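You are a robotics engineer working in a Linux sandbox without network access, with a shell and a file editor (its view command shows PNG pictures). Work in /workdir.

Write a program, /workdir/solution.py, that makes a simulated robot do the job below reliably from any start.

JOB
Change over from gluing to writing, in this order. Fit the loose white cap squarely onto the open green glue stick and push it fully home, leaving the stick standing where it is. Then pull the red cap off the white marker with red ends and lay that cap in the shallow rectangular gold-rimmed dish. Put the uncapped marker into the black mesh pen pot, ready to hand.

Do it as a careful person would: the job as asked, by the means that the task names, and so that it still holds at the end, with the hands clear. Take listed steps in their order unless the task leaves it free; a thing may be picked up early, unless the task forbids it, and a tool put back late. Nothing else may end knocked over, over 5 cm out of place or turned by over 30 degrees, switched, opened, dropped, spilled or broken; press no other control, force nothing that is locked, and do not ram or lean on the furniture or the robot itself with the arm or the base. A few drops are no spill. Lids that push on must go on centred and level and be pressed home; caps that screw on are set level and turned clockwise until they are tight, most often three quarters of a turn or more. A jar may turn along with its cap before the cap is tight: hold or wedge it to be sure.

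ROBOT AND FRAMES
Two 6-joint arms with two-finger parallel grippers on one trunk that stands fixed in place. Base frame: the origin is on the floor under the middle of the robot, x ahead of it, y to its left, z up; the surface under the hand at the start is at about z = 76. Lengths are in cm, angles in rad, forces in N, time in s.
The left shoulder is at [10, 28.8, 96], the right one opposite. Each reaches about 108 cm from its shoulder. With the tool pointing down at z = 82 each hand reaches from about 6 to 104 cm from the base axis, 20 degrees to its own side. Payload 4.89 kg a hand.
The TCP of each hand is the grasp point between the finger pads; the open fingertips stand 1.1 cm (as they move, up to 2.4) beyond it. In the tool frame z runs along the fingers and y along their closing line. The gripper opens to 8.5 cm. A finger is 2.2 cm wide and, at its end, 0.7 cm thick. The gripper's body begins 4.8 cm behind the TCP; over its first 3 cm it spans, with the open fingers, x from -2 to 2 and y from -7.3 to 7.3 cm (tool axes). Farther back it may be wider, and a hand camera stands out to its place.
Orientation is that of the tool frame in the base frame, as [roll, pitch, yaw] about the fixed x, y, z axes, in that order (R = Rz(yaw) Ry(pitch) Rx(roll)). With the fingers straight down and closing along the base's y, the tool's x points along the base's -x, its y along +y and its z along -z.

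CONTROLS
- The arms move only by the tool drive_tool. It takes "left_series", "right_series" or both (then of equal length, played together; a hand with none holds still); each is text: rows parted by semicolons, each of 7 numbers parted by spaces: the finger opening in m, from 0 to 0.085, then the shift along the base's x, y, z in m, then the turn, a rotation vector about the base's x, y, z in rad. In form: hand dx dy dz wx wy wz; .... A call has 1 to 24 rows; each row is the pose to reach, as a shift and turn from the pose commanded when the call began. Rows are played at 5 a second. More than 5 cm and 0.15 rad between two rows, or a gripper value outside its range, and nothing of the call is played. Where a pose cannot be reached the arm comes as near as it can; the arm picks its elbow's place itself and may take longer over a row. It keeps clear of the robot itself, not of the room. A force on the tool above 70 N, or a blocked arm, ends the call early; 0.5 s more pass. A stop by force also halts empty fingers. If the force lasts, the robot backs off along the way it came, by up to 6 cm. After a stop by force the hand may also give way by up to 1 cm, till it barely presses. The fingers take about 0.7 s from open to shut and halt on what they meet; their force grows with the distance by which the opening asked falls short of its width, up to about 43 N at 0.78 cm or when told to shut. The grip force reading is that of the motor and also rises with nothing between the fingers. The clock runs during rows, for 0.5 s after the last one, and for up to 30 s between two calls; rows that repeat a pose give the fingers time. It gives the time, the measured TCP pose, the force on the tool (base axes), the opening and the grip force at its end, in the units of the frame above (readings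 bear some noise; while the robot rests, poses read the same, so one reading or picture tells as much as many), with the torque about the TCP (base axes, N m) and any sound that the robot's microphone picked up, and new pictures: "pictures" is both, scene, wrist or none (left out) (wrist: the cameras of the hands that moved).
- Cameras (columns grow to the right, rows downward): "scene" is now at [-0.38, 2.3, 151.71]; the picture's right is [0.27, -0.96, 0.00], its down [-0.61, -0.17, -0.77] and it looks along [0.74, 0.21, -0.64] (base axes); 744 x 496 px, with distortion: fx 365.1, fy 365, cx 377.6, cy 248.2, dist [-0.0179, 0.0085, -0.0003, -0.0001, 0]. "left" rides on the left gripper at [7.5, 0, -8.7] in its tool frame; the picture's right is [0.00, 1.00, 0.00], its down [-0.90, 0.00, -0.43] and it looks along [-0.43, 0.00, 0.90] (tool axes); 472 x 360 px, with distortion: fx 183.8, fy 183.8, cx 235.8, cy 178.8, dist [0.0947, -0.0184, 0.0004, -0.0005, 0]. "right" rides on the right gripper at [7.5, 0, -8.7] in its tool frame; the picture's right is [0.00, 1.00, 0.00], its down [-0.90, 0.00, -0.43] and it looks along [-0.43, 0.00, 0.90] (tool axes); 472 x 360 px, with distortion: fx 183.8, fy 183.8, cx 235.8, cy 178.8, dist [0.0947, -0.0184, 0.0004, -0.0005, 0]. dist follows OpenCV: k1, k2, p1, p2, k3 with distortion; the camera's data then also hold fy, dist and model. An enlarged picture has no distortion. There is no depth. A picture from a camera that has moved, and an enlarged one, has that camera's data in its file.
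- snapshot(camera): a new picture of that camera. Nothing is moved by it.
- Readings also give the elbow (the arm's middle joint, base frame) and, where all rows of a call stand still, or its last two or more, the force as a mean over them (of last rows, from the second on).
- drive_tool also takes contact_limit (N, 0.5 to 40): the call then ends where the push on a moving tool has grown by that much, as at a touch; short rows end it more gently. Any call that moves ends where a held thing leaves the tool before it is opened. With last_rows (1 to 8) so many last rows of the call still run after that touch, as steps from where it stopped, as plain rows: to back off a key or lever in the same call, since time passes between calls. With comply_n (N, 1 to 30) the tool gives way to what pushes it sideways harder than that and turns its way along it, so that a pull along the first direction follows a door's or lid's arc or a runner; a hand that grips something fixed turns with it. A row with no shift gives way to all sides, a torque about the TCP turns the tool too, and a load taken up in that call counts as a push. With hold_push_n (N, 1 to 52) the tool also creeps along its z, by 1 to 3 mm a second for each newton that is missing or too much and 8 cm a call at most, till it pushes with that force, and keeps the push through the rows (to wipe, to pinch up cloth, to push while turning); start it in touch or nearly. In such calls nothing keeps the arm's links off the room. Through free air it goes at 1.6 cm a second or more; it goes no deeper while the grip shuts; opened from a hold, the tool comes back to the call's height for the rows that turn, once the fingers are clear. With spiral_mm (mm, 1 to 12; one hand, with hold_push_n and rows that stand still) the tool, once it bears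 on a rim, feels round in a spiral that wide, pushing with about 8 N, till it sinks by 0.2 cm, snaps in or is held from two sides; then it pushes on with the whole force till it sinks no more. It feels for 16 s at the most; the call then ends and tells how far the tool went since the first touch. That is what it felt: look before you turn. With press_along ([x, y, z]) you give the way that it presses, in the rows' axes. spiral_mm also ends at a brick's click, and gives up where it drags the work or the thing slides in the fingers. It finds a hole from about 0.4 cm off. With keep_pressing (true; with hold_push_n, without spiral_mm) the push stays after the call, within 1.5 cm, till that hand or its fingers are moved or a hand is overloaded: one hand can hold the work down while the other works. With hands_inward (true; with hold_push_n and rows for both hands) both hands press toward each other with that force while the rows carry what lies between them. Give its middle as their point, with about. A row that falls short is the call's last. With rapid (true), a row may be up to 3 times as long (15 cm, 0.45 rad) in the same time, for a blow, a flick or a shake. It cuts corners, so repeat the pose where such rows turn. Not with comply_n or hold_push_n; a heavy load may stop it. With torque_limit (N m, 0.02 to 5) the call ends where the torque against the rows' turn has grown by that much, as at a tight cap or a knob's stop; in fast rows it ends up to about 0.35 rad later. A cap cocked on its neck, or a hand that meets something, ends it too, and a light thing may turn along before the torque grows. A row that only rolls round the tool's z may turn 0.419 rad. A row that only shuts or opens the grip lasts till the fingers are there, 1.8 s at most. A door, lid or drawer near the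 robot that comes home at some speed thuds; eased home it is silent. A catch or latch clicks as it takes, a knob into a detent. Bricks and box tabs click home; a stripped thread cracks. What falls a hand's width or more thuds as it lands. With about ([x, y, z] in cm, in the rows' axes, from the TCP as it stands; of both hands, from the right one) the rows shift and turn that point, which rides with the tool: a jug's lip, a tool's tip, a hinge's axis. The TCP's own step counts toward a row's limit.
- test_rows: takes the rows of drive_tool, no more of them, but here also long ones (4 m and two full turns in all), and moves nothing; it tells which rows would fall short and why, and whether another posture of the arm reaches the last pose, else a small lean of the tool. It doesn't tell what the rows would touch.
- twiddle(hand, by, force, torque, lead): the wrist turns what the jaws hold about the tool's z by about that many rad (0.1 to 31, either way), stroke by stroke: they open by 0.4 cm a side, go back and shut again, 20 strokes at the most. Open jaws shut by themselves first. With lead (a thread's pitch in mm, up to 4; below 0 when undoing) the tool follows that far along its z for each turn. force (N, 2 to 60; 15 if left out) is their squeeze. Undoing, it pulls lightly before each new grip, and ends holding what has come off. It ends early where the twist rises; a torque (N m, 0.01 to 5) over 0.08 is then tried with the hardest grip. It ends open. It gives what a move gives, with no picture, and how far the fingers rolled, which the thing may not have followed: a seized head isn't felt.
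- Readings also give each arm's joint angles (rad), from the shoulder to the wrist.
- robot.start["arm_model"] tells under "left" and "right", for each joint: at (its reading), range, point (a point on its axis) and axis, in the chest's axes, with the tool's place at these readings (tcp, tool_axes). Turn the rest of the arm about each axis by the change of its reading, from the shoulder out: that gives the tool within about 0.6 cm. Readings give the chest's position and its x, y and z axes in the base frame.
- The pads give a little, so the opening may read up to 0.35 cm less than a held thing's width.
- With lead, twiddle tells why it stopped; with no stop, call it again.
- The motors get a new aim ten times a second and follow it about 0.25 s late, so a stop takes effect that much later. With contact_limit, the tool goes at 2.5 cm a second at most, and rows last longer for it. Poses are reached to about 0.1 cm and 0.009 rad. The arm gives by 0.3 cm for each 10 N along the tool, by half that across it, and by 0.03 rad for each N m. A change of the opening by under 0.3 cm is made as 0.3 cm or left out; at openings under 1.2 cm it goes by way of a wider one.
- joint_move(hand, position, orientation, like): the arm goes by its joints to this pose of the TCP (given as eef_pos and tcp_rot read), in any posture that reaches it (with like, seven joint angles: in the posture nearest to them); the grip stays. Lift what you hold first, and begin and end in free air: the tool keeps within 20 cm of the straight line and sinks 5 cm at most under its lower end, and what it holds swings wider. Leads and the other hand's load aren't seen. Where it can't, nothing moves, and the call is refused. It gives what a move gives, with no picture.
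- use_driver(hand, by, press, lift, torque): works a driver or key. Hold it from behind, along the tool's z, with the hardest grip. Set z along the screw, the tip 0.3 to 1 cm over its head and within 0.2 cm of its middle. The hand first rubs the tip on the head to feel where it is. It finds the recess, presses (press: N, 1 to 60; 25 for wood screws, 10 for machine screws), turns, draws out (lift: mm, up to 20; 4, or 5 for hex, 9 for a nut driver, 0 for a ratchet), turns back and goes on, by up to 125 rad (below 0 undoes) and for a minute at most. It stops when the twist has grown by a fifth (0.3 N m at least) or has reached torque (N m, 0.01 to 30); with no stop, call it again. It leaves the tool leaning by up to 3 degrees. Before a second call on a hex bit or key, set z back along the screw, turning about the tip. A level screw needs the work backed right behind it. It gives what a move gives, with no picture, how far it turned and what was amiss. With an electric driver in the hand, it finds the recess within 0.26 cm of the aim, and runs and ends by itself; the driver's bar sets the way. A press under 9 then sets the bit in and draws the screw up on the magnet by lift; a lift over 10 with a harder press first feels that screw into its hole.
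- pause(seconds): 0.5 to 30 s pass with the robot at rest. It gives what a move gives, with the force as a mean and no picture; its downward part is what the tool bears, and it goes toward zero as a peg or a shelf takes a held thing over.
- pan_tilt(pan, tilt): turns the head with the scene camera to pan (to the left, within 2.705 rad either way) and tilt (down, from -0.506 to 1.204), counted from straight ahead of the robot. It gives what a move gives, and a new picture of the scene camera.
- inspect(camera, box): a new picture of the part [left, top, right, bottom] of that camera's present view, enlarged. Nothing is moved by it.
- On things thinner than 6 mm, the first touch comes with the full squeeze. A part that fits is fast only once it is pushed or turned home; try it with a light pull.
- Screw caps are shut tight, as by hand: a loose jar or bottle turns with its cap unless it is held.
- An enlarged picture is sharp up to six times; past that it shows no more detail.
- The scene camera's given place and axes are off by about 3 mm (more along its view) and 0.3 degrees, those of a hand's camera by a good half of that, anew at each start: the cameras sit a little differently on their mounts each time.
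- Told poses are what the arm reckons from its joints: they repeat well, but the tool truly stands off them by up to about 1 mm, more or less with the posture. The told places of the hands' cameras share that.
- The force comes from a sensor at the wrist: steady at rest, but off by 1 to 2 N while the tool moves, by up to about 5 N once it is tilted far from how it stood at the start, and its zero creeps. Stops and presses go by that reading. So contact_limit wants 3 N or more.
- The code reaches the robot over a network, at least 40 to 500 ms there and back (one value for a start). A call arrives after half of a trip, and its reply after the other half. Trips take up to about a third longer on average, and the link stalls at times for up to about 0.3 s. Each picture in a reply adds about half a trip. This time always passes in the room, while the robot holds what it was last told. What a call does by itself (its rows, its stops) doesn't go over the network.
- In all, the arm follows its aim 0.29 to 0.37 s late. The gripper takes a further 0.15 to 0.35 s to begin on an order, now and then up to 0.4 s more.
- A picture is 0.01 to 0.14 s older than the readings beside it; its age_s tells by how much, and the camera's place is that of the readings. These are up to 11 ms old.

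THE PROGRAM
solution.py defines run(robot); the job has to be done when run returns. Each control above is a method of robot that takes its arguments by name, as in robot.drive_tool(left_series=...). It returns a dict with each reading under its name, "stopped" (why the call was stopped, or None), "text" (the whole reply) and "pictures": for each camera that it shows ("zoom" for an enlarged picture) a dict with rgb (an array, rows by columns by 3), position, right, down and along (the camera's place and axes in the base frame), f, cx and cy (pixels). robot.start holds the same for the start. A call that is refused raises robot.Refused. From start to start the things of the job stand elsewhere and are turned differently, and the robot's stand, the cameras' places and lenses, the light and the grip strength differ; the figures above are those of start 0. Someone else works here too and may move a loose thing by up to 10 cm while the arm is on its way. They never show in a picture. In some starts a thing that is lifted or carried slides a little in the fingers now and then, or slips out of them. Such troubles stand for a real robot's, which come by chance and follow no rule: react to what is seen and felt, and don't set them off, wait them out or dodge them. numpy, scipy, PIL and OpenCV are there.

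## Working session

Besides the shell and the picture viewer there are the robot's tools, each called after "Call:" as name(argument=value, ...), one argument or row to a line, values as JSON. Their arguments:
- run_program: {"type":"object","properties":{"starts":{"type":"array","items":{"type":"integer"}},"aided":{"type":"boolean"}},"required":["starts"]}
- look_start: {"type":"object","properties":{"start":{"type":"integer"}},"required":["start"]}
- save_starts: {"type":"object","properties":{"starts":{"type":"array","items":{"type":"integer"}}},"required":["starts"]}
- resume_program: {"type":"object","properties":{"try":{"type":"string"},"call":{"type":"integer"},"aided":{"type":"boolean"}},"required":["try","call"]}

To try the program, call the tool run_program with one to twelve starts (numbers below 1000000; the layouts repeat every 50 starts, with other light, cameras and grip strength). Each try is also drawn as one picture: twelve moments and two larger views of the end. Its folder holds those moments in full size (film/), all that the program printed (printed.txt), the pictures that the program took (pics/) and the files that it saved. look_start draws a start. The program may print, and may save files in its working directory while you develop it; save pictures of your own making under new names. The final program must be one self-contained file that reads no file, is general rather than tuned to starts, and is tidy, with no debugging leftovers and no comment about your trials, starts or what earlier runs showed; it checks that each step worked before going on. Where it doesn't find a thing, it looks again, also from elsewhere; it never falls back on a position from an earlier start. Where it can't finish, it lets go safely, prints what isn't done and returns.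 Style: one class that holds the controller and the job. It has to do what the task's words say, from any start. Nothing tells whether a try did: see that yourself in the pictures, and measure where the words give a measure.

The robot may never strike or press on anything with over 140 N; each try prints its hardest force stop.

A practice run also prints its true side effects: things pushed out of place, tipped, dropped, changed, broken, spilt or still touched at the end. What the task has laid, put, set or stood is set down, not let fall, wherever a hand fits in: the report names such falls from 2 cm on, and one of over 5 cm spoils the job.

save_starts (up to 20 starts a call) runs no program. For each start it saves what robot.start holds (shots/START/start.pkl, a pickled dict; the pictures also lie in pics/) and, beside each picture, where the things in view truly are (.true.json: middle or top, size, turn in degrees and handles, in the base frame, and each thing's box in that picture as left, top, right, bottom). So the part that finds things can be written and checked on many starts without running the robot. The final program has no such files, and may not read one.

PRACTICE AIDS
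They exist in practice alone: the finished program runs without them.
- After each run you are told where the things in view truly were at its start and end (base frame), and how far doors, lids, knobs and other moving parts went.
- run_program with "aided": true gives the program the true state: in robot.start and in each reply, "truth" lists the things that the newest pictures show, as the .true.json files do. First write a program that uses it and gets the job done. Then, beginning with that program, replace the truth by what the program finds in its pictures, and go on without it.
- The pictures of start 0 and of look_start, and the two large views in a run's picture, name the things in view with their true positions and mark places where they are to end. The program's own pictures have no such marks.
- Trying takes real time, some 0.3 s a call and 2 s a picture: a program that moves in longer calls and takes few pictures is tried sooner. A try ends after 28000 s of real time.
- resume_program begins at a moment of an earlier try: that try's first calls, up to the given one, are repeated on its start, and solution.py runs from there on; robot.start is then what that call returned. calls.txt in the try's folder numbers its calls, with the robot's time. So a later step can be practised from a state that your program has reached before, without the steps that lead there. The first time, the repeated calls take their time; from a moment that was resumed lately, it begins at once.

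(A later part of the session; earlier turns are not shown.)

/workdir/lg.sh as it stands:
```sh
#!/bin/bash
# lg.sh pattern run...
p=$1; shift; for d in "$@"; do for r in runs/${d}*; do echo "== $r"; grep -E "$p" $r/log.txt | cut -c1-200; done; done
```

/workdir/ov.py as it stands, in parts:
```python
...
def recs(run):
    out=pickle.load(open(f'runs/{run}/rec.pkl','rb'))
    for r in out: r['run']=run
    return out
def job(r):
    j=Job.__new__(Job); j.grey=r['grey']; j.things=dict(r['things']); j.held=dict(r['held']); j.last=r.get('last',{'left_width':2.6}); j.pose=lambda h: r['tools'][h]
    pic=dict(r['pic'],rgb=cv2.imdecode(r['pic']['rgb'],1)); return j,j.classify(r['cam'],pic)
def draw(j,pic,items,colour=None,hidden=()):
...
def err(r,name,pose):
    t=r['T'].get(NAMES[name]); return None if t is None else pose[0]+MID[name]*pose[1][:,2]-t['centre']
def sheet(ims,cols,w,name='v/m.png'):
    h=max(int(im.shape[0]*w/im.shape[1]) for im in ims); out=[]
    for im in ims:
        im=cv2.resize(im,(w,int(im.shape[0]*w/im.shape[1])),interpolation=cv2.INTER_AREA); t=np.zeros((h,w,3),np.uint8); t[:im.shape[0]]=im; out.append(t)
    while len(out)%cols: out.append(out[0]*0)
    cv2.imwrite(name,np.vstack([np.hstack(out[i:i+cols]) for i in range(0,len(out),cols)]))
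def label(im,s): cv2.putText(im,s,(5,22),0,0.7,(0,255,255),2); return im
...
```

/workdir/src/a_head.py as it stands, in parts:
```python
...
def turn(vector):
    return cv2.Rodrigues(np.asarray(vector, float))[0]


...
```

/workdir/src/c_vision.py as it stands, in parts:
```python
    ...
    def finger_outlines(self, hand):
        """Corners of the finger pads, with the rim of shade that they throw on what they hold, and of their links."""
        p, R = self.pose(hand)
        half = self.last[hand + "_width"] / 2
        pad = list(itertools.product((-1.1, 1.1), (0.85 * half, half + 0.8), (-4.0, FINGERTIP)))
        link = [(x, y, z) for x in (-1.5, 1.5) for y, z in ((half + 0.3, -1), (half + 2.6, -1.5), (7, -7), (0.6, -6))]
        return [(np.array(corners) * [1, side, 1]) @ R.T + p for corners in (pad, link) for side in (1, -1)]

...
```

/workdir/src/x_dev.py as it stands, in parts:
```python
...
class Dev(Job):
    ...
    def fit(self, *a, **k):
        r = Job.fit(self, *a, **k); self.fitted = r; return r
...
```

Call:
run_program(
  starts=[0,17,19],
  aided=true,
)

```text
start 0: the program ran to its end; ended at 191 s after 94 calls; force stops 0; side effects: none; picture: runs/028_start0/film.png
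truly, at the start (base frame, cm): glue stick middle [52.3, 33.2, 80.1], turned -137.0 degrees; red marker middle [60.1, 9.1, 76.8], turned 0.0 degrees; gold-rimmed dish middle [115.8, 0.7, 77.1], turned -90.0 degrees; pen pot middle [73.7, -23.0, 80.9], turned 25.0 degrees; glue stick cap middle [62.0, 27.0, 77.3], turned -90.0 degrees
truly, at the end (base frame, cm): glue stick middle [52.3, 33.2, 80.1], turned -137.0 degrees; red marker middle [75.2, -22.3, 82.2], turned -126.0 degrees; gold-rimmed dish middle [115.8, 0.7, 77.1], turned -90.0 degrees; pen pot middle [73.7, -23.0, 80.9], turned 25.0 degrees
truly, parts that move: trimmer rail turns from 0 (shut) to 100 (open) degrees: -0 at the start, -0 to -0 on the way, -0 at the end; tape runner cover turns from 0 (shut) to 105 (open) degrees: -0 at the start, -0 to -0 on the way, -0 at the end; swing-out ruler turns from 0 (shut) to 90 (open) degrees: 0 at the start, 0 to 0 on the way, 0 at the end; width stop slides from 0 (shut) to 90 (open) mm: 0 at the start, 0 to 0 on the way, 0 at the end

start 17: the program ran to its end; ended at 56 s after 31 calls; force stops 0; side effects: none; picture: runs/028_start17/film.png
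truly, at the start (base frame, cm): glue stick middle [63.6, 3.0, 80.1], turned -95.0 degrees; red marker middle [70.1, 9.1, 76.8], turned 0.0 degrees; gold-rimmed dish middle [125.8, 0.7, 77.1], turned -90.0 degrees; pen pot middle [67.8, -5.5, 80.9], turned -70.0 degrees; glue stick cap middle [72.0, 27.0, 77.3], turned -90.0 degrees; red marker cap middle [70.2, 14.4, 76.8], turned 0.0 degrees
truly, at the end (base frame, cm): glue stick middle [63.6, 3.0, 80.1], turned -95.0 degrees; red marker middle [69.7, 8.6, 76.8], turned 16.0 degrees; gold-rimmed dish middle [125.8, 0.7, 77.1], turned -90.0 degrees; pen pot middle [67.8, -5.5, 80.9], turned -70.0 degrees; red marker cap middle [68.2, 13.7, 76.8], turned 16.0 degrees; glue stick cap middle [72.0, 27.0, 77.3], turned -90.0 degrees; trimmer rail middle [99.3, 0.8, 77.8], turned to -0.0 degrees (shut 0.0, open 100.0); clear charm box middle [96.5, -7.9, 77.6], turned -102.0 degrees; paper trimmer middle [101.8, 6.3, 77.4], turned -102.0 degrees; swing-out ruler middle [105.0, 16.4, 77.2], turned to 0.0 degrees (shut 0.0, open 90.0); big sheet of black cardstock middle [100.2, 30.2, 76.6], its own corners [[94.8, 47.1, 76.4], [82.6, 32.7, 76.3], [105.6, 13.4, 77.7], [117.8, 27.7, 76.5]], 100% lying open; black offcut middle [105.6, -3.1, 76.6], its own corners [[100.7, -0.3, 76.4], [104.5, -8.6, 76.3], [110.5, -5.9, 76.5], [106.7, 2.4, 76.5]], 100% lying open; pink craft mat middle [107.0, 23.1, 76.1], turned -90.0 degrees
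truly, parts that move: trimmer rail turns from 0 (shut) to 100 (open) degrees: -0 at the start, -0 to -0 on the way, -0 at the end; swing-out ruler turns from 0 (shut) to 90 (open) degrees: 0 at the start, 0 to 0 on the way, 0 at the end; width stop slides from 0 (shut) to 90 (open) mm: 0 at the start, 0 to 0 on the way, 0 at the end
EXC the marker slipped out of the fingers

start 19: the program ran to its end; ended at 205 s after 110 calls; force stops 0; side effects: none; picture: runs/028_start19/film.png
truly, at the start (base frame, cm): glue stick middle [59.9, 12.8, 80.1], turned -42.0 degrees; red marker middle [70.1, 9.1, 76.8], turned 0.0 degrees; gold-rimmed dish middle [125.8, 0.7, 77.1], turned -90.0 degrees; pen pot middle [75.6, -39.8, 80.9], turned 80.0 degrees; glue stick cap middle [72.0, 27.0, 77.3], turned -90.0 degrees; red marker cap middle [70.2, 14.4, 76.8], turned 0.0 degrees
truly, at the end (base frame, cm): glue stick middle [59.9, 12.8, 80.1], turned -42.0 degrees; red marker middle [76.2, -40.8, 82.1], turned -85.0 degrees; gold-rimmed dish middle [125.8, 0.7, 77.1], turned -90.0 degrees; pen pot middle [75.6, -39.8, 80.9], turned 80.0 degrees; white chipboard tag middle [96.0, -41.0, 76.1], turned -99.0 degrees; brown chipboard tag middle [96.0, -31.0, 76.1], turned -83.0 degrees; memories stamp middle [108.0, -40.0, 77.5], turned -95.0 degrees; crepe glue eraser middle [105.0, -52.0, 76.5], turned -78.0 degrees; hello stamp middle [108.0, -30.0, 77.5], turned -86.0 degrees; gold button middle [92.8, -8.9, 76.8], turned -56.0 degrees; gold button middle [93.5, -8.0, 77.1], turned 63.0 degrees; gold button middle [94.6, -8.1, 76.8], turned -22.0 degrees; gold button middle [93.6, -7.0, 77.4], turned 97.0 degrees; gold button middle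 [93.1, -6.9, 76.8], turned -73.0 degrees; gold button middle [98.6, -10.2, 76.8], turned 29.0 degrees; clear charm box middle [96.5, -7.9, 77.6], turned -102.0 degrees
truly, parts that move: swing-out ruler turns from 0 (shut) to 90 (open) degrees: 0 at the start, 0 to 0 on the way, 0 at the end; trimmer rail turns from 0 (shut) to 100 (open) degrees: -0 at the start, -0 to -0 on the way, -0 at the end; width stop slides from 0 (shut) to 90 (open) mm: 0 at the start, 0 to 0 on the way, 0 at the end
EXC the pot is no longer where it was
```

```bash
cd /workdir && ./lg.sh . 028_start0 028_start19 | grep -v "scene q" | cut -c1-150; ./lg.sh "take|hold|stopp|heard" 028_start17
```

```text
== runs/028_start0
 13   17 measure stick left q 0.83 s 112 z [0. 0. 1.]  [ 0.13 -0.05  0.05] tilt 0
 16   25 measure pot right q 0.68 s 82 z [0. 0. 1.]  [ 0.03 -0.18  0.  ] tilt 0
 20   38 measure dish left q 0.87 s inf z [0. 0. 1.]  [ 0.29 -0.07  0.  ] tilt 0
 20   38 offers l0.6:4.0 l1.2:4.0 l1.8:4.0 r0.6:4.0 r1.2:4.0 r1.8:4.0
 24   50 measure marker left q 0.86 s 131 z [0.02 1.   0.  ]  [ 0.19 -0.06 -0.05] tilt 89
 27   59 take left marker w 1.36 F 42.9 [ 0.01 -0.06 -0.05] tilt 89
 29   62 hold left marker moved 0.07 q 0.62 s 53 [-6.53  0.    1.8 ] ang 90.5 err [ 0.01 -0.09 -0.03] tilt 89
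 29   62 meeting [56. -6. 93.] [ 0.45  0.89 -0.  ]
 31   64 hold left marker moved 0.18 q 0.64 s 41 [-6.51  0.    1.8 ] ang 89.6 err [-0.01 -0.07 -0.16] tilt 89
 35   76 take right marker w 1.39 F 42.3 [ 0.07 -0.05 -0.05] tilt 89
 36   76 hold right marker moved 0.61 q 0.59 s 54 [-0.33 -0.    1.17] ang 13.5 err [ 0.29  0.38 -0.25] tilt 89
 38   78 hold right marker moved 0.58 q 0.68 s 123 [-0.32  0.    1.14] ang 13.5 err [ 0.29  0.35 -0.23] tilt 89
 40   82 take left cap w 1.83 F 43.1 [-0.04  0.07 -0.05] tilt 89
 41   82 gap before told 0.01 true -0.02 w 1.83 1.39
 42   84      heard: pop
 45   87 gap after told 1.06 true 1.05 w 1.83 1.39
 51  102 hold right bare marker moved 0.68 q 0.55 s 49 [-0.34 -0.    1.25] ang 12.6 err [ 0.41  0.07 -0.47] tilt 115
 52  102 measure dish right q 0.76 s inf z [0. 0. 1.]  [ 0.33 -0.05  0.  ] tilt 0
 52  102 lane 38.0 4.0 [110.62  -5.53  78.  ] [ 2.47 -0.   12.55]
 54  106 there nib (4.2 2.9 79.43) cap ('(8.0 5.8 77.40)', 90, 112.0) [ 0.07 -0.09 -0.01] tilt 115
 55  110 roll nib (4.2 3.0 79.47) cap ('(8.0 5.8 77.40)', 90, 112.0) 
 57  114 roll nib (4.1 3.0 79.34) cap ('(8.0 5.8 77.40)', 90, 112.0) [ 0.05 -0.11  0.04] tilt 116
 58  119 roll nib (4.3 3.0 79.46) cap ('(8.0 5.8 77.40)', 90, 112.0) 
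 59  123 roll nib (4.2 3.0 79.48) cap ('(8.0 5.8 77.40)', 90, 112.0) 
 61  127 roll nib (4.3 3.1 79.47) cap ('(8.0 5.8 77.40)', 90, 112.0) [ 0.08 -0.08  0.03] tilt 115
 62  128 ratchet nib (4.1 3.0 79.40) cap ('(8.0 5.8 77.40)', 90, 112.0) 
 63  130 ratchet nib (4.2 2.9 78.75) cap ('(8.0 5.8 77.40)', 90, 112.0) 
 64  132 ratchet nib (3.6 2.8 78.82) cap ('(8.0 5.8 77.40)', 90, 112.0) 
 65  134 ratchet nib (3.6 2.8 79.45) cap ('(8.0 5.8 77.40)', 90, 112.0) 
 66  135 ratchet nib (4.3 2.9 79.45) cap ('(8.0 5.8 77.40)', 90, 112.0) 
 67  137 ratchet nib (4.1 3.0 78.74) cap ('(8.0 5.8 77.40)', 90, 112.0) 
 68  138 ratchet nib (3.7 2.8 78.69) cap ('(8.0 5.8 77.40)', 90, 112.0) 
 69  140 ratchet nib (3.6 2.8 79.47) cap ('(8.0 5.8 77.40)', 90, 112.0) 
 70  142 ratchet nib (4.1 3.0 79.37) cap ('(8.0 5.8 77.40)', 90, 112.0) 
 71  143 ratchet nib (4.2 2.9 78.83) cap ('(8.0 5.8 77.40)', 90, 112.0) 
 72  145 ratchet nib (3.6 2.9 78.69) cap ('(8.0 5.8 77.40)', 90, 112.0) 
 73  146 ratchet nib (3.7 2.7 79.54) cap ('(8.0 5.8 77.40)', 90, 112.0) 
 74  148 ratchet nib (4.2 3.0 79.42) cap ('(8.0 5.8 77.40)', 90, 112.0) 
 75  150 ratchet nib (4.2 3.0 78.81) cap ('(8.0 5.8 77.40)', 90, 112.0) 
 76  151 ratchet nib (3.6 2.7 78.66) cap ('(8.0 5.8 77.40)', 90, 112.0) 
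 77  153 ratchet nib (3.6 2.9 79.50) cap ('(8.0 5.8 77.40)', 90, 112.0) 
 80  157 view nib (-0.5 -0.7 83.21) cap None [ 0.04 -0.09  0.01] tilt 116
 82  159 view nib (-0.5 7.3 83.13) cap None [ 0.03 -0.09 -0.02] tilt 116
 84  164 hold right bare marker moved 0.15 q 0.92 s 94 [ 0.03 -0.    0.69] ang 12.2 err [ 0.15 -0.02 -0.14] tilt 172
 85  164 measure pot right q 0.76 s 79 z [0. 0. 1.]  [ 0.23 -0.02  0.  ] tilt 0
 88  175     stopped in row 13 (right hand): the force on the tool changed by as much as was asked; the
 88  175 pot floor -0.29 [-0.3  -0.18 -0.94]
 93  186 measure pot right q 0.52 s 80 z [0. 0. 1.]  [ 0.03 -0.18  0.  ] tilt 0
 94  191 cpu 5
== runs/028_start19
 13   15 measure stick left q 0.88 s 115 z [0. 0. 1.]  [0.1  0.03 0.05] tilt 0
 16   24 measure pot right q 0.64 s 86 z [0. 0. 1.]  [-0.11  0.01  0.  ] tilt 0
 20   35 measure dish left q 0.80 s inf z [0. 0. 1.]  [ 0.19 -0.11  0.  ] tilt 0
 20   35 offers l0.6:1.3 l1.2:0.8 l1.8:0.1 r0.6:0.3 r1.2:-0.2 r1.8:-0.9
 25   50 measure marker right q 0.83 s 119 z [0.02 1.   0.  ]  [ 0.1   0.14 -0.05] tilt 89
 28   59 take right marker w 1.41 F 41.5 [0.01 0.14 0.05] tilt 89
 30   61 hold right marker moved 0.43 q 0.70 s 86 [-6.66 -0.    1.98] ang 89.4 err [-0.   -0.04 -0.27] tilt 89
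 30   61 meeting [56.  6. 93.] [ 0.7  -0.72 -0.  ]
 33   70 hold right marker moved 0.51 q 0.70 s 89 [-6.64 -0.    1.99] ang 89.0 err [-0.05  0.07 -0.34] tilt 90
 37   80 take left marker w 1.41 F 41.8 [ 0.09 -0.05  0.  ] tilt 90
 38   80 hold left marker moved 0.62 q 0.83 s 55 [-0.18 -0.    2.2 ] ang 13.4 err [ 0.39 -0.35 -0.3 ] tilt 90
 40   82 hold left marker moved 0.83 q 0.79 s 96 [-0.28  0.    2.38] ang 13.8 err [ 0.54 -0.51 -0.41] tilt 90
 42   86 take right cap w 1.84 F 41.4 [ 0.14 -0.09 -0.03] tilt 90
 43   86 gap before told 0.01 true 0.00 w 1.84 1.41
 44   88      heard: pop
 46   89 gap after told 1.03 true 0.99 w 1.84 1.41
 53  105 hold left bare marker moved 2.63 q 0.45 s 22 [-0.27  0.    2.61] ang 3.0 err [ 0.45  0.16 -1.76] tilt 106
 54  105 measure dish left q 0.68 s inf z [0. 0. 1.]  [ 0.1  -0.09  0.  ] tilt 0
 54  105 lane 28.0 1.4 [120.24   6.66  78.  ] [ 2.7   0.   13.62]
 56  108 there nib (1.4 2.4 79.59) cap ('(1.4 2.4 79.30)', 113, -163.0) [ 0.18  0.05 -0.05] tilt 105
 57  112 roll nib (1.4 2.3 79.42) cap ('(1.4 2.4 79.10)', 114, -164.0) 
 59  116 roll nib (1.4 2.4 79.37) cap ('(1.3 2.5 79.00)', 115, -164.0) [ 0.14 -0.   -0.03] tilt 106
 60  120 roll nib (1.4 2.4 79.53) cap ('(1.4 2.5 79.10)', 117, -165.0) 
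 61  124 roll nib (1.4 2.2 79.38) cap ('(1.3 2.4 78.90)', 118, -166.0) 
 63  128 roll nib (1.4 2.4 79.56) cap ('(1.3 2.7 79.00)', 122, -170.0) [0.16 0.03 0.03] tilt 106
 64  129 ratchet nib (1.7 2.5 79.40) cap ('(1.6 2.7 78.80)', 123, -170.0) 
 65  131 ratchet nib (1.8 2.4 78.69) cap ('(1.8 2.6 78.30)', 115, -159.0) 
 66  132 ratchet nib (1.2 2.3 78.73) cap ('(1.8 2.5 78.20)', 118, -148.0) 
 67  134 ratchet nib (1.2 2.3 79.49) cap ('(1.8 2.5 78.30)', 125, -148.0) 
 68  136 ratchet nib (1.8 2.5 79.40) cap ('(1.9 2.6 78.40)', 131, -150.0) 
 69  137 ratchet nib (1.7 2.5 78.72) cap ('(1.8 2.6 78.20)', 119, -140.0) 
 70  138 ratchet nib (1.2 2.3 78.78) cap ('(1.8 2.6 78.20)', 118, -144.0) 
 71  140 ratchet nib (1.2 2.2 79.44) cap ('(1.9 2.5 78.30)', 123, -145.0) 
 72  142 ratchet nib (1.8 2.5 79.46) cap ('(2.0 2.6 78.40)', 130, -149.0) 
 73  143 ratchet nib (1.8 2.4 78.73) cap ('(1.9 2.6 78.10)', 118, -133.0) 
 74  145 ratchet nib (1.3 2.3 78.80) cap ('(1.9 2.6 78.10)', 118, -133.0) 
 75  146 ratchet nib (1.1 2.3 79.39) cap ('(1.9 2.6 78.20)', 120, -136.0) 
 76  148 ratchet nib (1.7 2.4 79.46) cap ('(2.1 2.6 78.40)', 128, -140.0) 
 77  149 ratchet nib (1.7 2.5 78.71) cap ('(1.8 2.6 78.20)', 119, -138.0) 
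 78  151 ratchet nib (1.2 2.3 78.77) cap ('(1.9 2.5 78.20)', 119, -136.0) 
 79  152 ratchet nib (1.2 2.2 79.42) cap ('(1.9 2.5 78.30)', 123, -138.0) 
 82  156 view nib (-1.0 -0.4 83.16) cap ('(1.8 2.5 78.20)', 120, -136.0) [ 0.18  0.04 -0.02] tilt 106
 84  158 view nib (-0.9 7.6 83.22) cap ('(1.8 2.5 78.20)', 120, -136.0) [ 0.18  0.05 -0.02] tilt 106
 85  158 hold left bare marker moved 1.22 q 0.50 s 31 [-0.42  0.    2.74] ang 14.1 err [ 0.87 -0.14 -0.81] tilt 106
 85  158 meeting [56.  6. 93.] [ 0.7  -0.72 -0.  ]
 87  163 hold left bare marker moved 0.97 q 0.77 s 58 [-0.35  0.    2.5 ] ang 14.1 err [ 0.59 -0.57 -0.41] tilt 90
 90  172 take right bare marker w 1.41 F 41.6 [ 0.12 -0.07  0.03] tilt 90
 91  172 hold right bare marker moved 0.32 q 0.82 s 54 [4.82 0.   8.97] ang -142.9 err [-0.02  0.08  0.14] tilt 90
 97  187 hold right bare marker moved 0.40 q 0.69 s 91 [4.77 0.   8.99] ang -143.7 err [-0.07  0.17 -0.01] tilt 18
 98  187 measure pot right q 0.67 s 82 z [0. 0. 1.]  [-0.04  0.15  0.  ] tilt 0
101  197     stopped in row 12 (right hand): the force on the tool changed by as much as was asked; the
101  197 pot floor -0.01 [ 0.18 -0.31 -0.94]
105  204 measure pot right q 0.31 s 84 z [0. 0. 1.] REJECT [-0.09  0.02  0.  ] tilt 0
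107  204 measure pot right q 0.27 s 6 z [0. 0. 1.] REJECT [-12.87 -23.88   0.  ] tilt 0
108  204 measure pot right q 0.00 s 0 z [0. 0. 1.] REJECT [22.82 23.01  0.  ] tilt 0
109  204 measure pot right q 0.02 s 0 z [0. 0. 1.] REJECT [16.84 16.29  0.  ] tilt 0
110  204 measure pot right q 0.00 s 0 z [0. 0. 1.] REJECT [ 24.49 -23.65   0.  ] tilt 0
110  204 Traceback (most recent call last):
  File "solution.py", line 1191, in run
    try: j.run()
         ~~~~~^^
  File "solution.py", line 1124, in run
    self.stow_marker()
    ~~~~~~~~~~~~~~~~^^
  File "solution.py", line 1120, in stow_marker
    self.look_closely("pot")
    ~~~~~~~~~~~~~~~~~^^^^^^^
  File "solution.py", line 704, in look_closely
    self.confirm(name, hand)
    ~~~~~~~~~~~~^^^^^^^^^^^^
  File "solution.py", line 698, in confirm
    raise Trouble("the %s is no longer where it was" % name)
<run_path>.Trouble: the pot is no longer where it was
110  204 cpu 6
== runs/028_start17
 28   52 take right marker w 1.4 F 28.7 [-0.05 -0.06  0.05] tilt 90
 30   54 hold right marker moved 0.51 q 0.68 s 102 [-6.63  0.    1.82] ang 88.4 err [-0.05 -0.19 -0.3 ] tilt 89
 31   56     stopped in row 6 (right hand): the held thing left the tool; the commanded pose is now the heard: thud
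    self.pull_cap(hand, self.take_by_tail("marker", hand, bite))
  File "solution.py", line 971, in take_by_tail
```

```bash
cd /workdir && python3 ov.py 4 400 028_start19:53,56,63,82,84,105 028_start0:51,52,54,82,93,41
```

```text
028_start19 105 pot [-0.09  0.02  0.  ]
028_start0 52 dish [ 0.33 -0.05  0.  ]
028_start0 93 pot [ 0.03 -0.18  0.  ]
```

View /workdir/v/m.png

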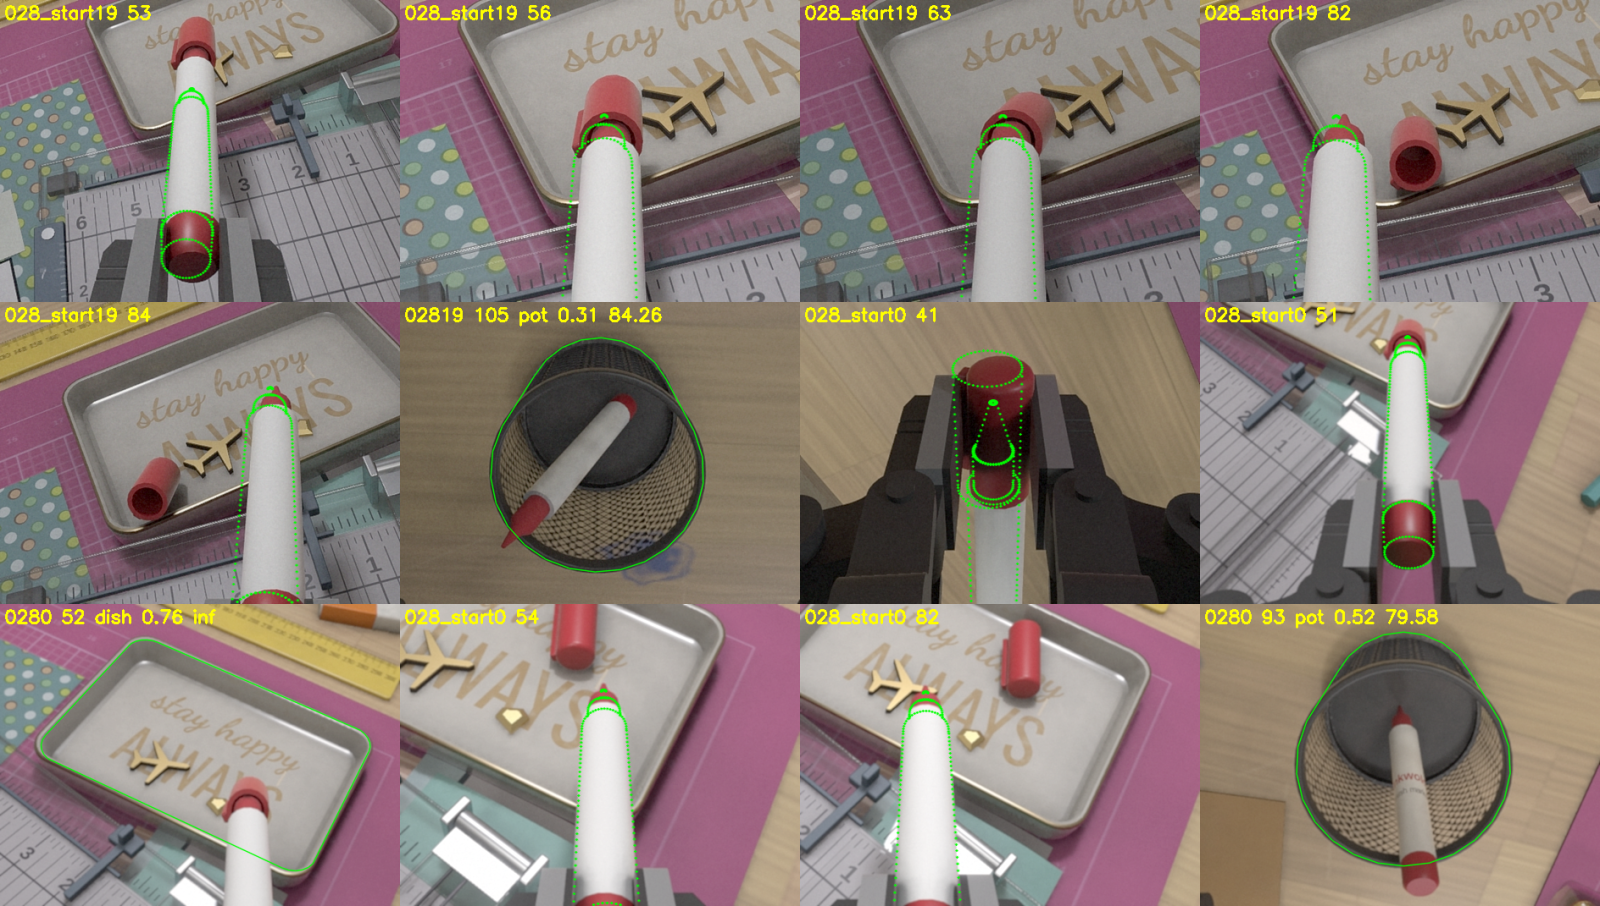

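```bash
cd /workdir && grep -h " hold " runs/024_start1/log.txt runs/024_start2/log.txt runs/025*/log.txt | cut -c1-140; grep -h " take " runs/024_start[12]/log.txt; cat > t21.py <<'EOF'
from ov import *
import time,sys
def hold(j,pic,hand,name,before,hidden):
    p,R=j.pose(hand); x,y,z=R.T; pivot=p+1.8*z; way=before[1][:,2]
    hidden=[*hidden,*j.finger_outlines(hand)]
    guesses=[(pivot+turn(a*y)@(before[0]+s*way-pivot),turn(a*y)@before[1]) for a in np.arange(-0.4,0.41,0.02) for s in np.arange(-1,1.1,0.2)]
    return j.fit(name,before,[pic],(x,y,z),(y,np.cross(y,way)),hidden,guesses)
if __name__=='__main__':
  ims=[]
  for run in ('028_start0','028_start19','028_start17'):
    for r in recs(run):
        if r['tag']=='hold':
            j,pic=job(r); t=time.time(); hid=r['hidden'] if len(r['hidden'])>1 else []
            pose,q,e=hold(j,pic,r['hand'],r['name'],r['before'],hid); R=j.pose(r['hand'])[1]
            nib=lambda P:P[0]+12.2*P[1][:,2]
            print(run[4:],r['n'],r['hand'][0],r['name'][:4],'%.2f %3.0f'%(q,e),'dtail',(pose[0]-r['before'][0])@R,'dnib',(nib(pose)-nib(r['before']))@R,'err',err(r,r['name'],pose)@R,'prior',err(r,r['name'],r['before'])@R,'%.1f'%(time.time()-t))
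            ims.append(label(draw(j,pic,[(r['name'],pose)]),'%s %d'%(run[9:],r['n'])))
  sheet(ims,6,260)
EOF
python3 t21.py
```

```text
 19   35 hold left lid moved 0.03 q 0.96 s 0.51 [-0.07  0.    2.93] ang -180.0 err [ 0.03 -0.04 -0.02] tilt 0
 21   38 hold left lid moved 0.05 q 0.96 s 0.55 [-0.02  0.    2.94] ang -180.0 err [ 0.01 -0.04 -0.  ] tilt 0
 26   48 hold left lid moved 0.02 q 0.97 s 0.54 [-0.02  0.    2.93] ang -180.0 err [ 0.07 -0.03 -0.08] tilt 0
 31   58 hold left lid moved 0.03 q 0.97 s 0.55 [-0.06  0.    2.92] ang -180.0 err [ 0.05 -0.05 -0.04] tilt 0
start0 29 l mark 0.65  94 dtail [-0.13  0.16  0.09] dnib [-0.13  0.15  0.42] err [-0.19  0.16  0.27] prior [-0.06  0.01  0.01] 0.2
start0 31 l mark 0.71  93 dtail [-0.05  0.22  0.08] dnib [-0.05  0.17  0.32] err [-0.1   0.22  0.25] prior [-0.05  0.02  0.05] 0.1
start0 36 r mark 0.57  57 dtail [-0.14  0.05  0.41] dnib [0.11 0.12 0.35] err [-0.07  0.17  0.38] prior [-0.05  0.09 -0.  ] 0.2
start0 38 r mark 0.69 130 dtail [-0.17  0.03  0.46] dnib [0.08 0.06 0.4 ] err [-0.11  0.15  0.42] prior [-0.06  0.1  -0.01] 0.2
start0 51 r bare 0.41  87 dtail [-0.14 -0.05  0.4 ] dnib [1.1  0.02 0.07] err [0.53 0.04 0.22] prior [ 0.05  0.06 -0.01] 0.1
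start0 84 r bare 0.95  98 dtail [-0.   -0.06  0.25] dnib [ 0.12 -0.01  0.22] err [0.09 0.06 0.26] prior [0.03 0.09 0.03] 0.1
start19 30 r mark 0.69 101 dtail [-0.24  0.03  0.22] dnib [-0.25  0.1   0.49] err [-0.07  0.06  0.33] prior [ 0.17 -0.   -0.02] 0.1
start19 33 r mark 0.68  79 dtail [-0.15 -0.05 -0.57] dnib [-0.19 -0.11  0.45] err [-0.07 -0.1  -0.06] prior [ 0.1  -0.02 -0.  ] 0.1
start19 38 l mark 0.89  67 dtail [-0.08  0.13  0.16] dnib [-0.03  0.09  0.15] err [-0.04  0.08  0.25] prior [ 0.02 -0.03  0.1 ] 0.1
start19 40 l mark 0.88 120 dtail [-0.06  0.16  0.1 ] dnib [-0.01  0.    0.09] err [-0.01  0.05  0.27] prior [ 0.02 -0.03  0.17] 0.1
start19 53 l bare 0.50  95 dtail [-0.19  0.21  0.22] dnib [0.36 0.13 0.09] err [0.07 0.08 0.27] prior [-0.01 -0.09  0.12] 0.2
start19 85 l bare 0.68 113 dtail [-0.1   0.15  0.29] dnib [-0.04  0.2   0.28] err [-0.03  0.06  0.43] prior [ 0.04 -0.12  0.15] 0.2
start19 87 l bare 0.96 109 dtail [-0.    0.1   0.12] dnib [-0.03  0.15  0.12] err [0.06 0.1  0.25] prior [ 0.07 -0.03  0.13] 0.1
start19 91 r bare 0.85  75 dtail [0.1  0.04 0.17] dnib [ 0.32  0.08 -0.  ] err [ 0.15  0.1  -0.04] prior [-0.06  0.04 -0.13] 0.2
start19 97 r bare 0.75 117 dtail [0.07 0.   0.17] dnib [ 0.33  0.1  -0.03] err [ 0.15  0.08 -0.05] prior [-0.05  0.03 -0.12] 0.2
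start17 30 r mark 0.70 103 dtail [-0.12  0.01  0.08] dnib [-0.12 -0.03  0.49] err [-0.21 -0.05  0.32] prior [-0.09 -0.05  0.04] 0.1grep: runs/024_start1/log.txt: No such file or directory
grep: runs/024_start2/log.txt: No such file or directory
grep: runs/024_start[12]/log.txt: No such file or directory
```

```bash
cd /workdir; ls; wc -l src/*; cat src/a_head.py
```

```text
__pycache__
e1.py
e2.py
e3.py
e4.py
e5.py
lg.sh
lib0.py
mk.sh
mont.py
off.py
old
ov.py
pics
runs
shots
show.sh
solution.py
src
start0
t1.py
t10.py
t11.py
t12.py
t13.py
t14.py
t15.py
t16.py
t17.py
t18.py
t19.py
t2.py
t20.py
t21.py
t3.py
t4.py
t5.py
t6.py
t7.py
t8.py
t9.py
tab.py
tru.py
v
  164 src/a_head.py
  238 src/b_motion.py
  302 src/c_vision.py
  111 src/d_grip.py
   67 src/d_rod.py
   69 src/e6.py
   34 src/e7.py
   78 src/e8.py
   10 src/e8b.py
   12 src/e9.py
   96 src/e_glue.py
  209 src/f_marker.py
    5 src/t_mk.py
    2 src/t_run.py
   18 src/t_tip.py
   70 src/x_dev.py
    6 src/z_resume.py
 1491 total
import itertools
from collections import namedtuple

import cv2
import numpy as np
from scipy.spatial.transform import Rotation

X, Y, Z = np.eye(3)
HANDS = ("left", "right")
OTHER = {"left": "right", "right": "left"}
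INWARD = {"left": -1.0, "right": 1.0}
JOINTS = [0, 1, 3, 4, 5, 6]
CAMERA_AXES = ("right", "down", "along")

# Sizes in cm.
TABLE = 76.0
FINGERTIP = 2.35
FOREARM_R, WRIST_R = 6.0, 5.0
STICK_R, STICK_H, SEAT, CAPPED_H = 1.25, 8.3, 6.62, 9.35
LID_R, LID_H, LID_DOME = 1.3, 2.7, 0.22
MARKER_R, MARKER_L, BARREL_END = 0.7, 12.2, 9.55
CAP_R, CAP_L = 0.82, 3.65
POT_R, POT_H, POT_FLOOR = 4.0, 9.8, 0.7
DISH_HALF, DISH_CORNER, DISH_RIM, DISH_FLOOR = np.array([5.6, 7.9]), 1.5, 78.0, 76.6
CLUTTER = 78.6  # the flat things on the craft mat are no higher than this
HOVER = 12.0

# Holding the marker by its tail.
DIP = np.radians(12)  # the fingers point down by this much more than the marker
GAP = 1.04  # drawn out this far, the cap is off its seat and only hangs on the nose
ROLLS = (0.15, 0.85)  # rolling the hand between these angles walks the cap off the nose
DEEP = 4.0  # how far past the dish's rim the nib goes where the arm allows
HIGH, LOW = 79.45, 78.75  # heights of the nib that lift the cap's mouth off the dish's rim, and rest it there

WOOD = np.array([0.15, -0.245])  # the table's red and blue over green, as logarithms


def unit(v):
    v = np.asarray(v, float)
    return v / np.linalg.norm(v)


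def heading(angle, slope=0.0):
    """Unit vector at this azimuth that points down by slope."""
    return np.array([np.cos(angle) * np.cos(slope), np.sin(angle) * np.cos(slope), -np.sin(slope)])


def azimuth(v):
    return np.arctan2(v[1], v[0])


def turn(vector):
    return cv2.Rodrigues(np.asarray(vector, float))[0]


def turn_between(start, end):
    return Rotation.from_matrix(end @ start.T).as_rotvec()


def frame(z, x):
    """Axes with this z and with x as near as may be to the given one."""
    z = unit(z)
    x = unit(x - z * np.dot(x, z))
    return np.column_stack([x, np.cross(z, x), z])


def compose(outer, inner):
    """A pose (place, axes) given within another, in the frame of that other."""
    return outer[0] + outer[1] @ inner[0], outer[1] @ inner[1]


def inverse(pose):
    return -pose[0] @ pose[1], pose[1].T


def at_height(xy, z):
    return np.array([xy[0], xy[1], z], float)


def beads(start, end, radius, count):
    """Spheres (x, y, z, r) in a row."""
    return np.column_stack([np.linspace(start, end, count), np.full(count, radius)])


def project(picture, points):
    """Pixels of points in a camera's picture."""
    rays = np.atleast_2d(points) - picture["position"]
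    flat = np.column_stack([rays @ picture["right"], rays @ picture["down"]])
    flat /= np.maximum(rays @ picture["along"], 1.0)[:, None]
    if picture.get("dist") is not None:
        square = np.minimum((flat ** 2).sum(axis=1, keepdims=True), 3.0)
        flat *= 1 + picture["dist"][0] * square + picture["dist"][1] * square ** 2
    return flat * picture["f"] + [picture["cx"], picture["cy"]]


def circle(count):
    return np.array([heading(angle) for angle in np.linspace(0.01, 2 * np.pi + 0.01, count, endpoint=False)])


RING = circle(24)
Part = namedtuple("Part", "colour outline margin heights radii")
Kind = namedtuple("Kind", "parts radius length postures least_match")
Lane = namedtuple("Lane", "hand nib entry pitch")


def drum(colour, start, end, radius, end_radius=None, margin=0.4):
    """A round part along a thing's z, with points on its outline and on a margin around it."""
    end_radius = end_radius or radius
    outline, wider = (np.vstack([(radius + m) * RING + (start - m) * Z, (end_radius + m) * RING + (end + m) * Z])
                      for m in (0, margin))
    return Part(colour, outline, wider, (start, end), (radius, end_radius))


def tray(colour):
    """The dish's opening as such a part."""
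    corners = np.sign(RING) * [*(DISH_HALF - DISH_CORNER), 0]
    return Part(colour, corners + (DISH_CORNER - 0.2) * RING, corners + (DISH_CORNER + 1.0) * RING, (), ())


def strokes(segments):
    """Points about 0.25 cm apart on straight edges, and the edges' directions there."""
    rows = [[*point, *unit(end - start)] for start, end in np.array(segments)
            for point in np.linspace(start, end, 4 + int(np.linalg.norm(end - start) / 0.25))[1:-1]]
    return np.hsplit(np.array(rows), 2)


def pad_edges():
    """The edges of the open fingers' pads that a hand's camera sees, in the tool's frame."""
    tip, base, near, far, face, inner, outer = 0.91, -2.55, 1.01, -0.93, 4.24, 4.47, 5.03
    side = [(near, inner, tip), (near, outer, tip), (near, outer, base), (near, inner, base), (near, inner, tip)]
    rim = [(near, face, tip), (far, face, tip), (far, face, base)]
    one = np.array([*zip(side, side[1:]), *zip(rim, rim[1:])])
    return strokes([*one, *one * [1, -1, 1]])


def lying(radius, span, floor=TABLE):
    """Postures (height, axes) of a round thing on its side."""
    return [(floor + radius, frame(heading(angle), Z)) for angle in np.arange(0, span - 0.1, np.pi / 12)]


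UPRIGHT = [(TABLE, np.eye(3))]
LID_POSTURES = UPRIGHT + [(TABLE + LID_H, frame(-Z, X))] + lying(LID_R, 2 * np.pi)[::2]
BODY = [drum("teal", 1.25, SEAT, STICK_R), drum("pale", 0, 1.25, STICK_R)]
TOP = [drum("pale", SEAT, 7.6, 1.0), drum("pale", 7.6, STICK_H - 0.1, 0.86)]
BARREL = [drum("pale", 1.15, BARREL_END, MARKER_R), drum("red", 0, 1.15, 0.62, MARKER_R)]
NOSE = [drum("red", BARREL_END, 10.7, 0.53), drum("red", 10.7, MARKER_L, 0.5, 0.08)]
KINDS = {
    "stick": Kind(BODY + TOP, STICK_R, STICK_H, UPRIGHT, 0.3),
    "capped stick": Kind(BODY + [drum("pale", SEAT, CAPPED_H - LID_DOME, LID_R)], LID_R, CAPPED_H, UPRIGHT, 0.3),
    "lid": Kind([drum("pale", 0, LID_H - LID_DOME, LID_R, margin=0.7), drum("grey", -0.01, 0, 1.0, margin=0)],
                LID_R, LID_H, UPRIGHT, 0.5),
    "marker": Kind([drum("red", BARREL_END, BARREL_END + CAP_L, CAP_R)] + BARREL, CAP_R, BARREL_END + CAP_L,
                   lying(0.75, 2 * np.pi), 0.4),
    "bare marker": Kind(BARREL + NOSE, MARKER_R, MARKER_L, lying(MARKER_R, 2 * np.pi), 0.4),
    "cap": Kind([drum("red", 0, CAP_L, CAP_R)], CAP_R, CAP_L, lying(CAP_R, np.pi), 0.5),
    "pot": Kind([drum("dark", 0, POT_H, POT_R, margin=2.5)], POT_R, POT_H, UPRIGHT, 0.4),
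    "dish": Kind([tray("grey")], 0.0, 0.0, [(DISH_RIM, np.eye(3))], 0.4),
}


class Trouble(Exception):
    """A step did not work."""
```

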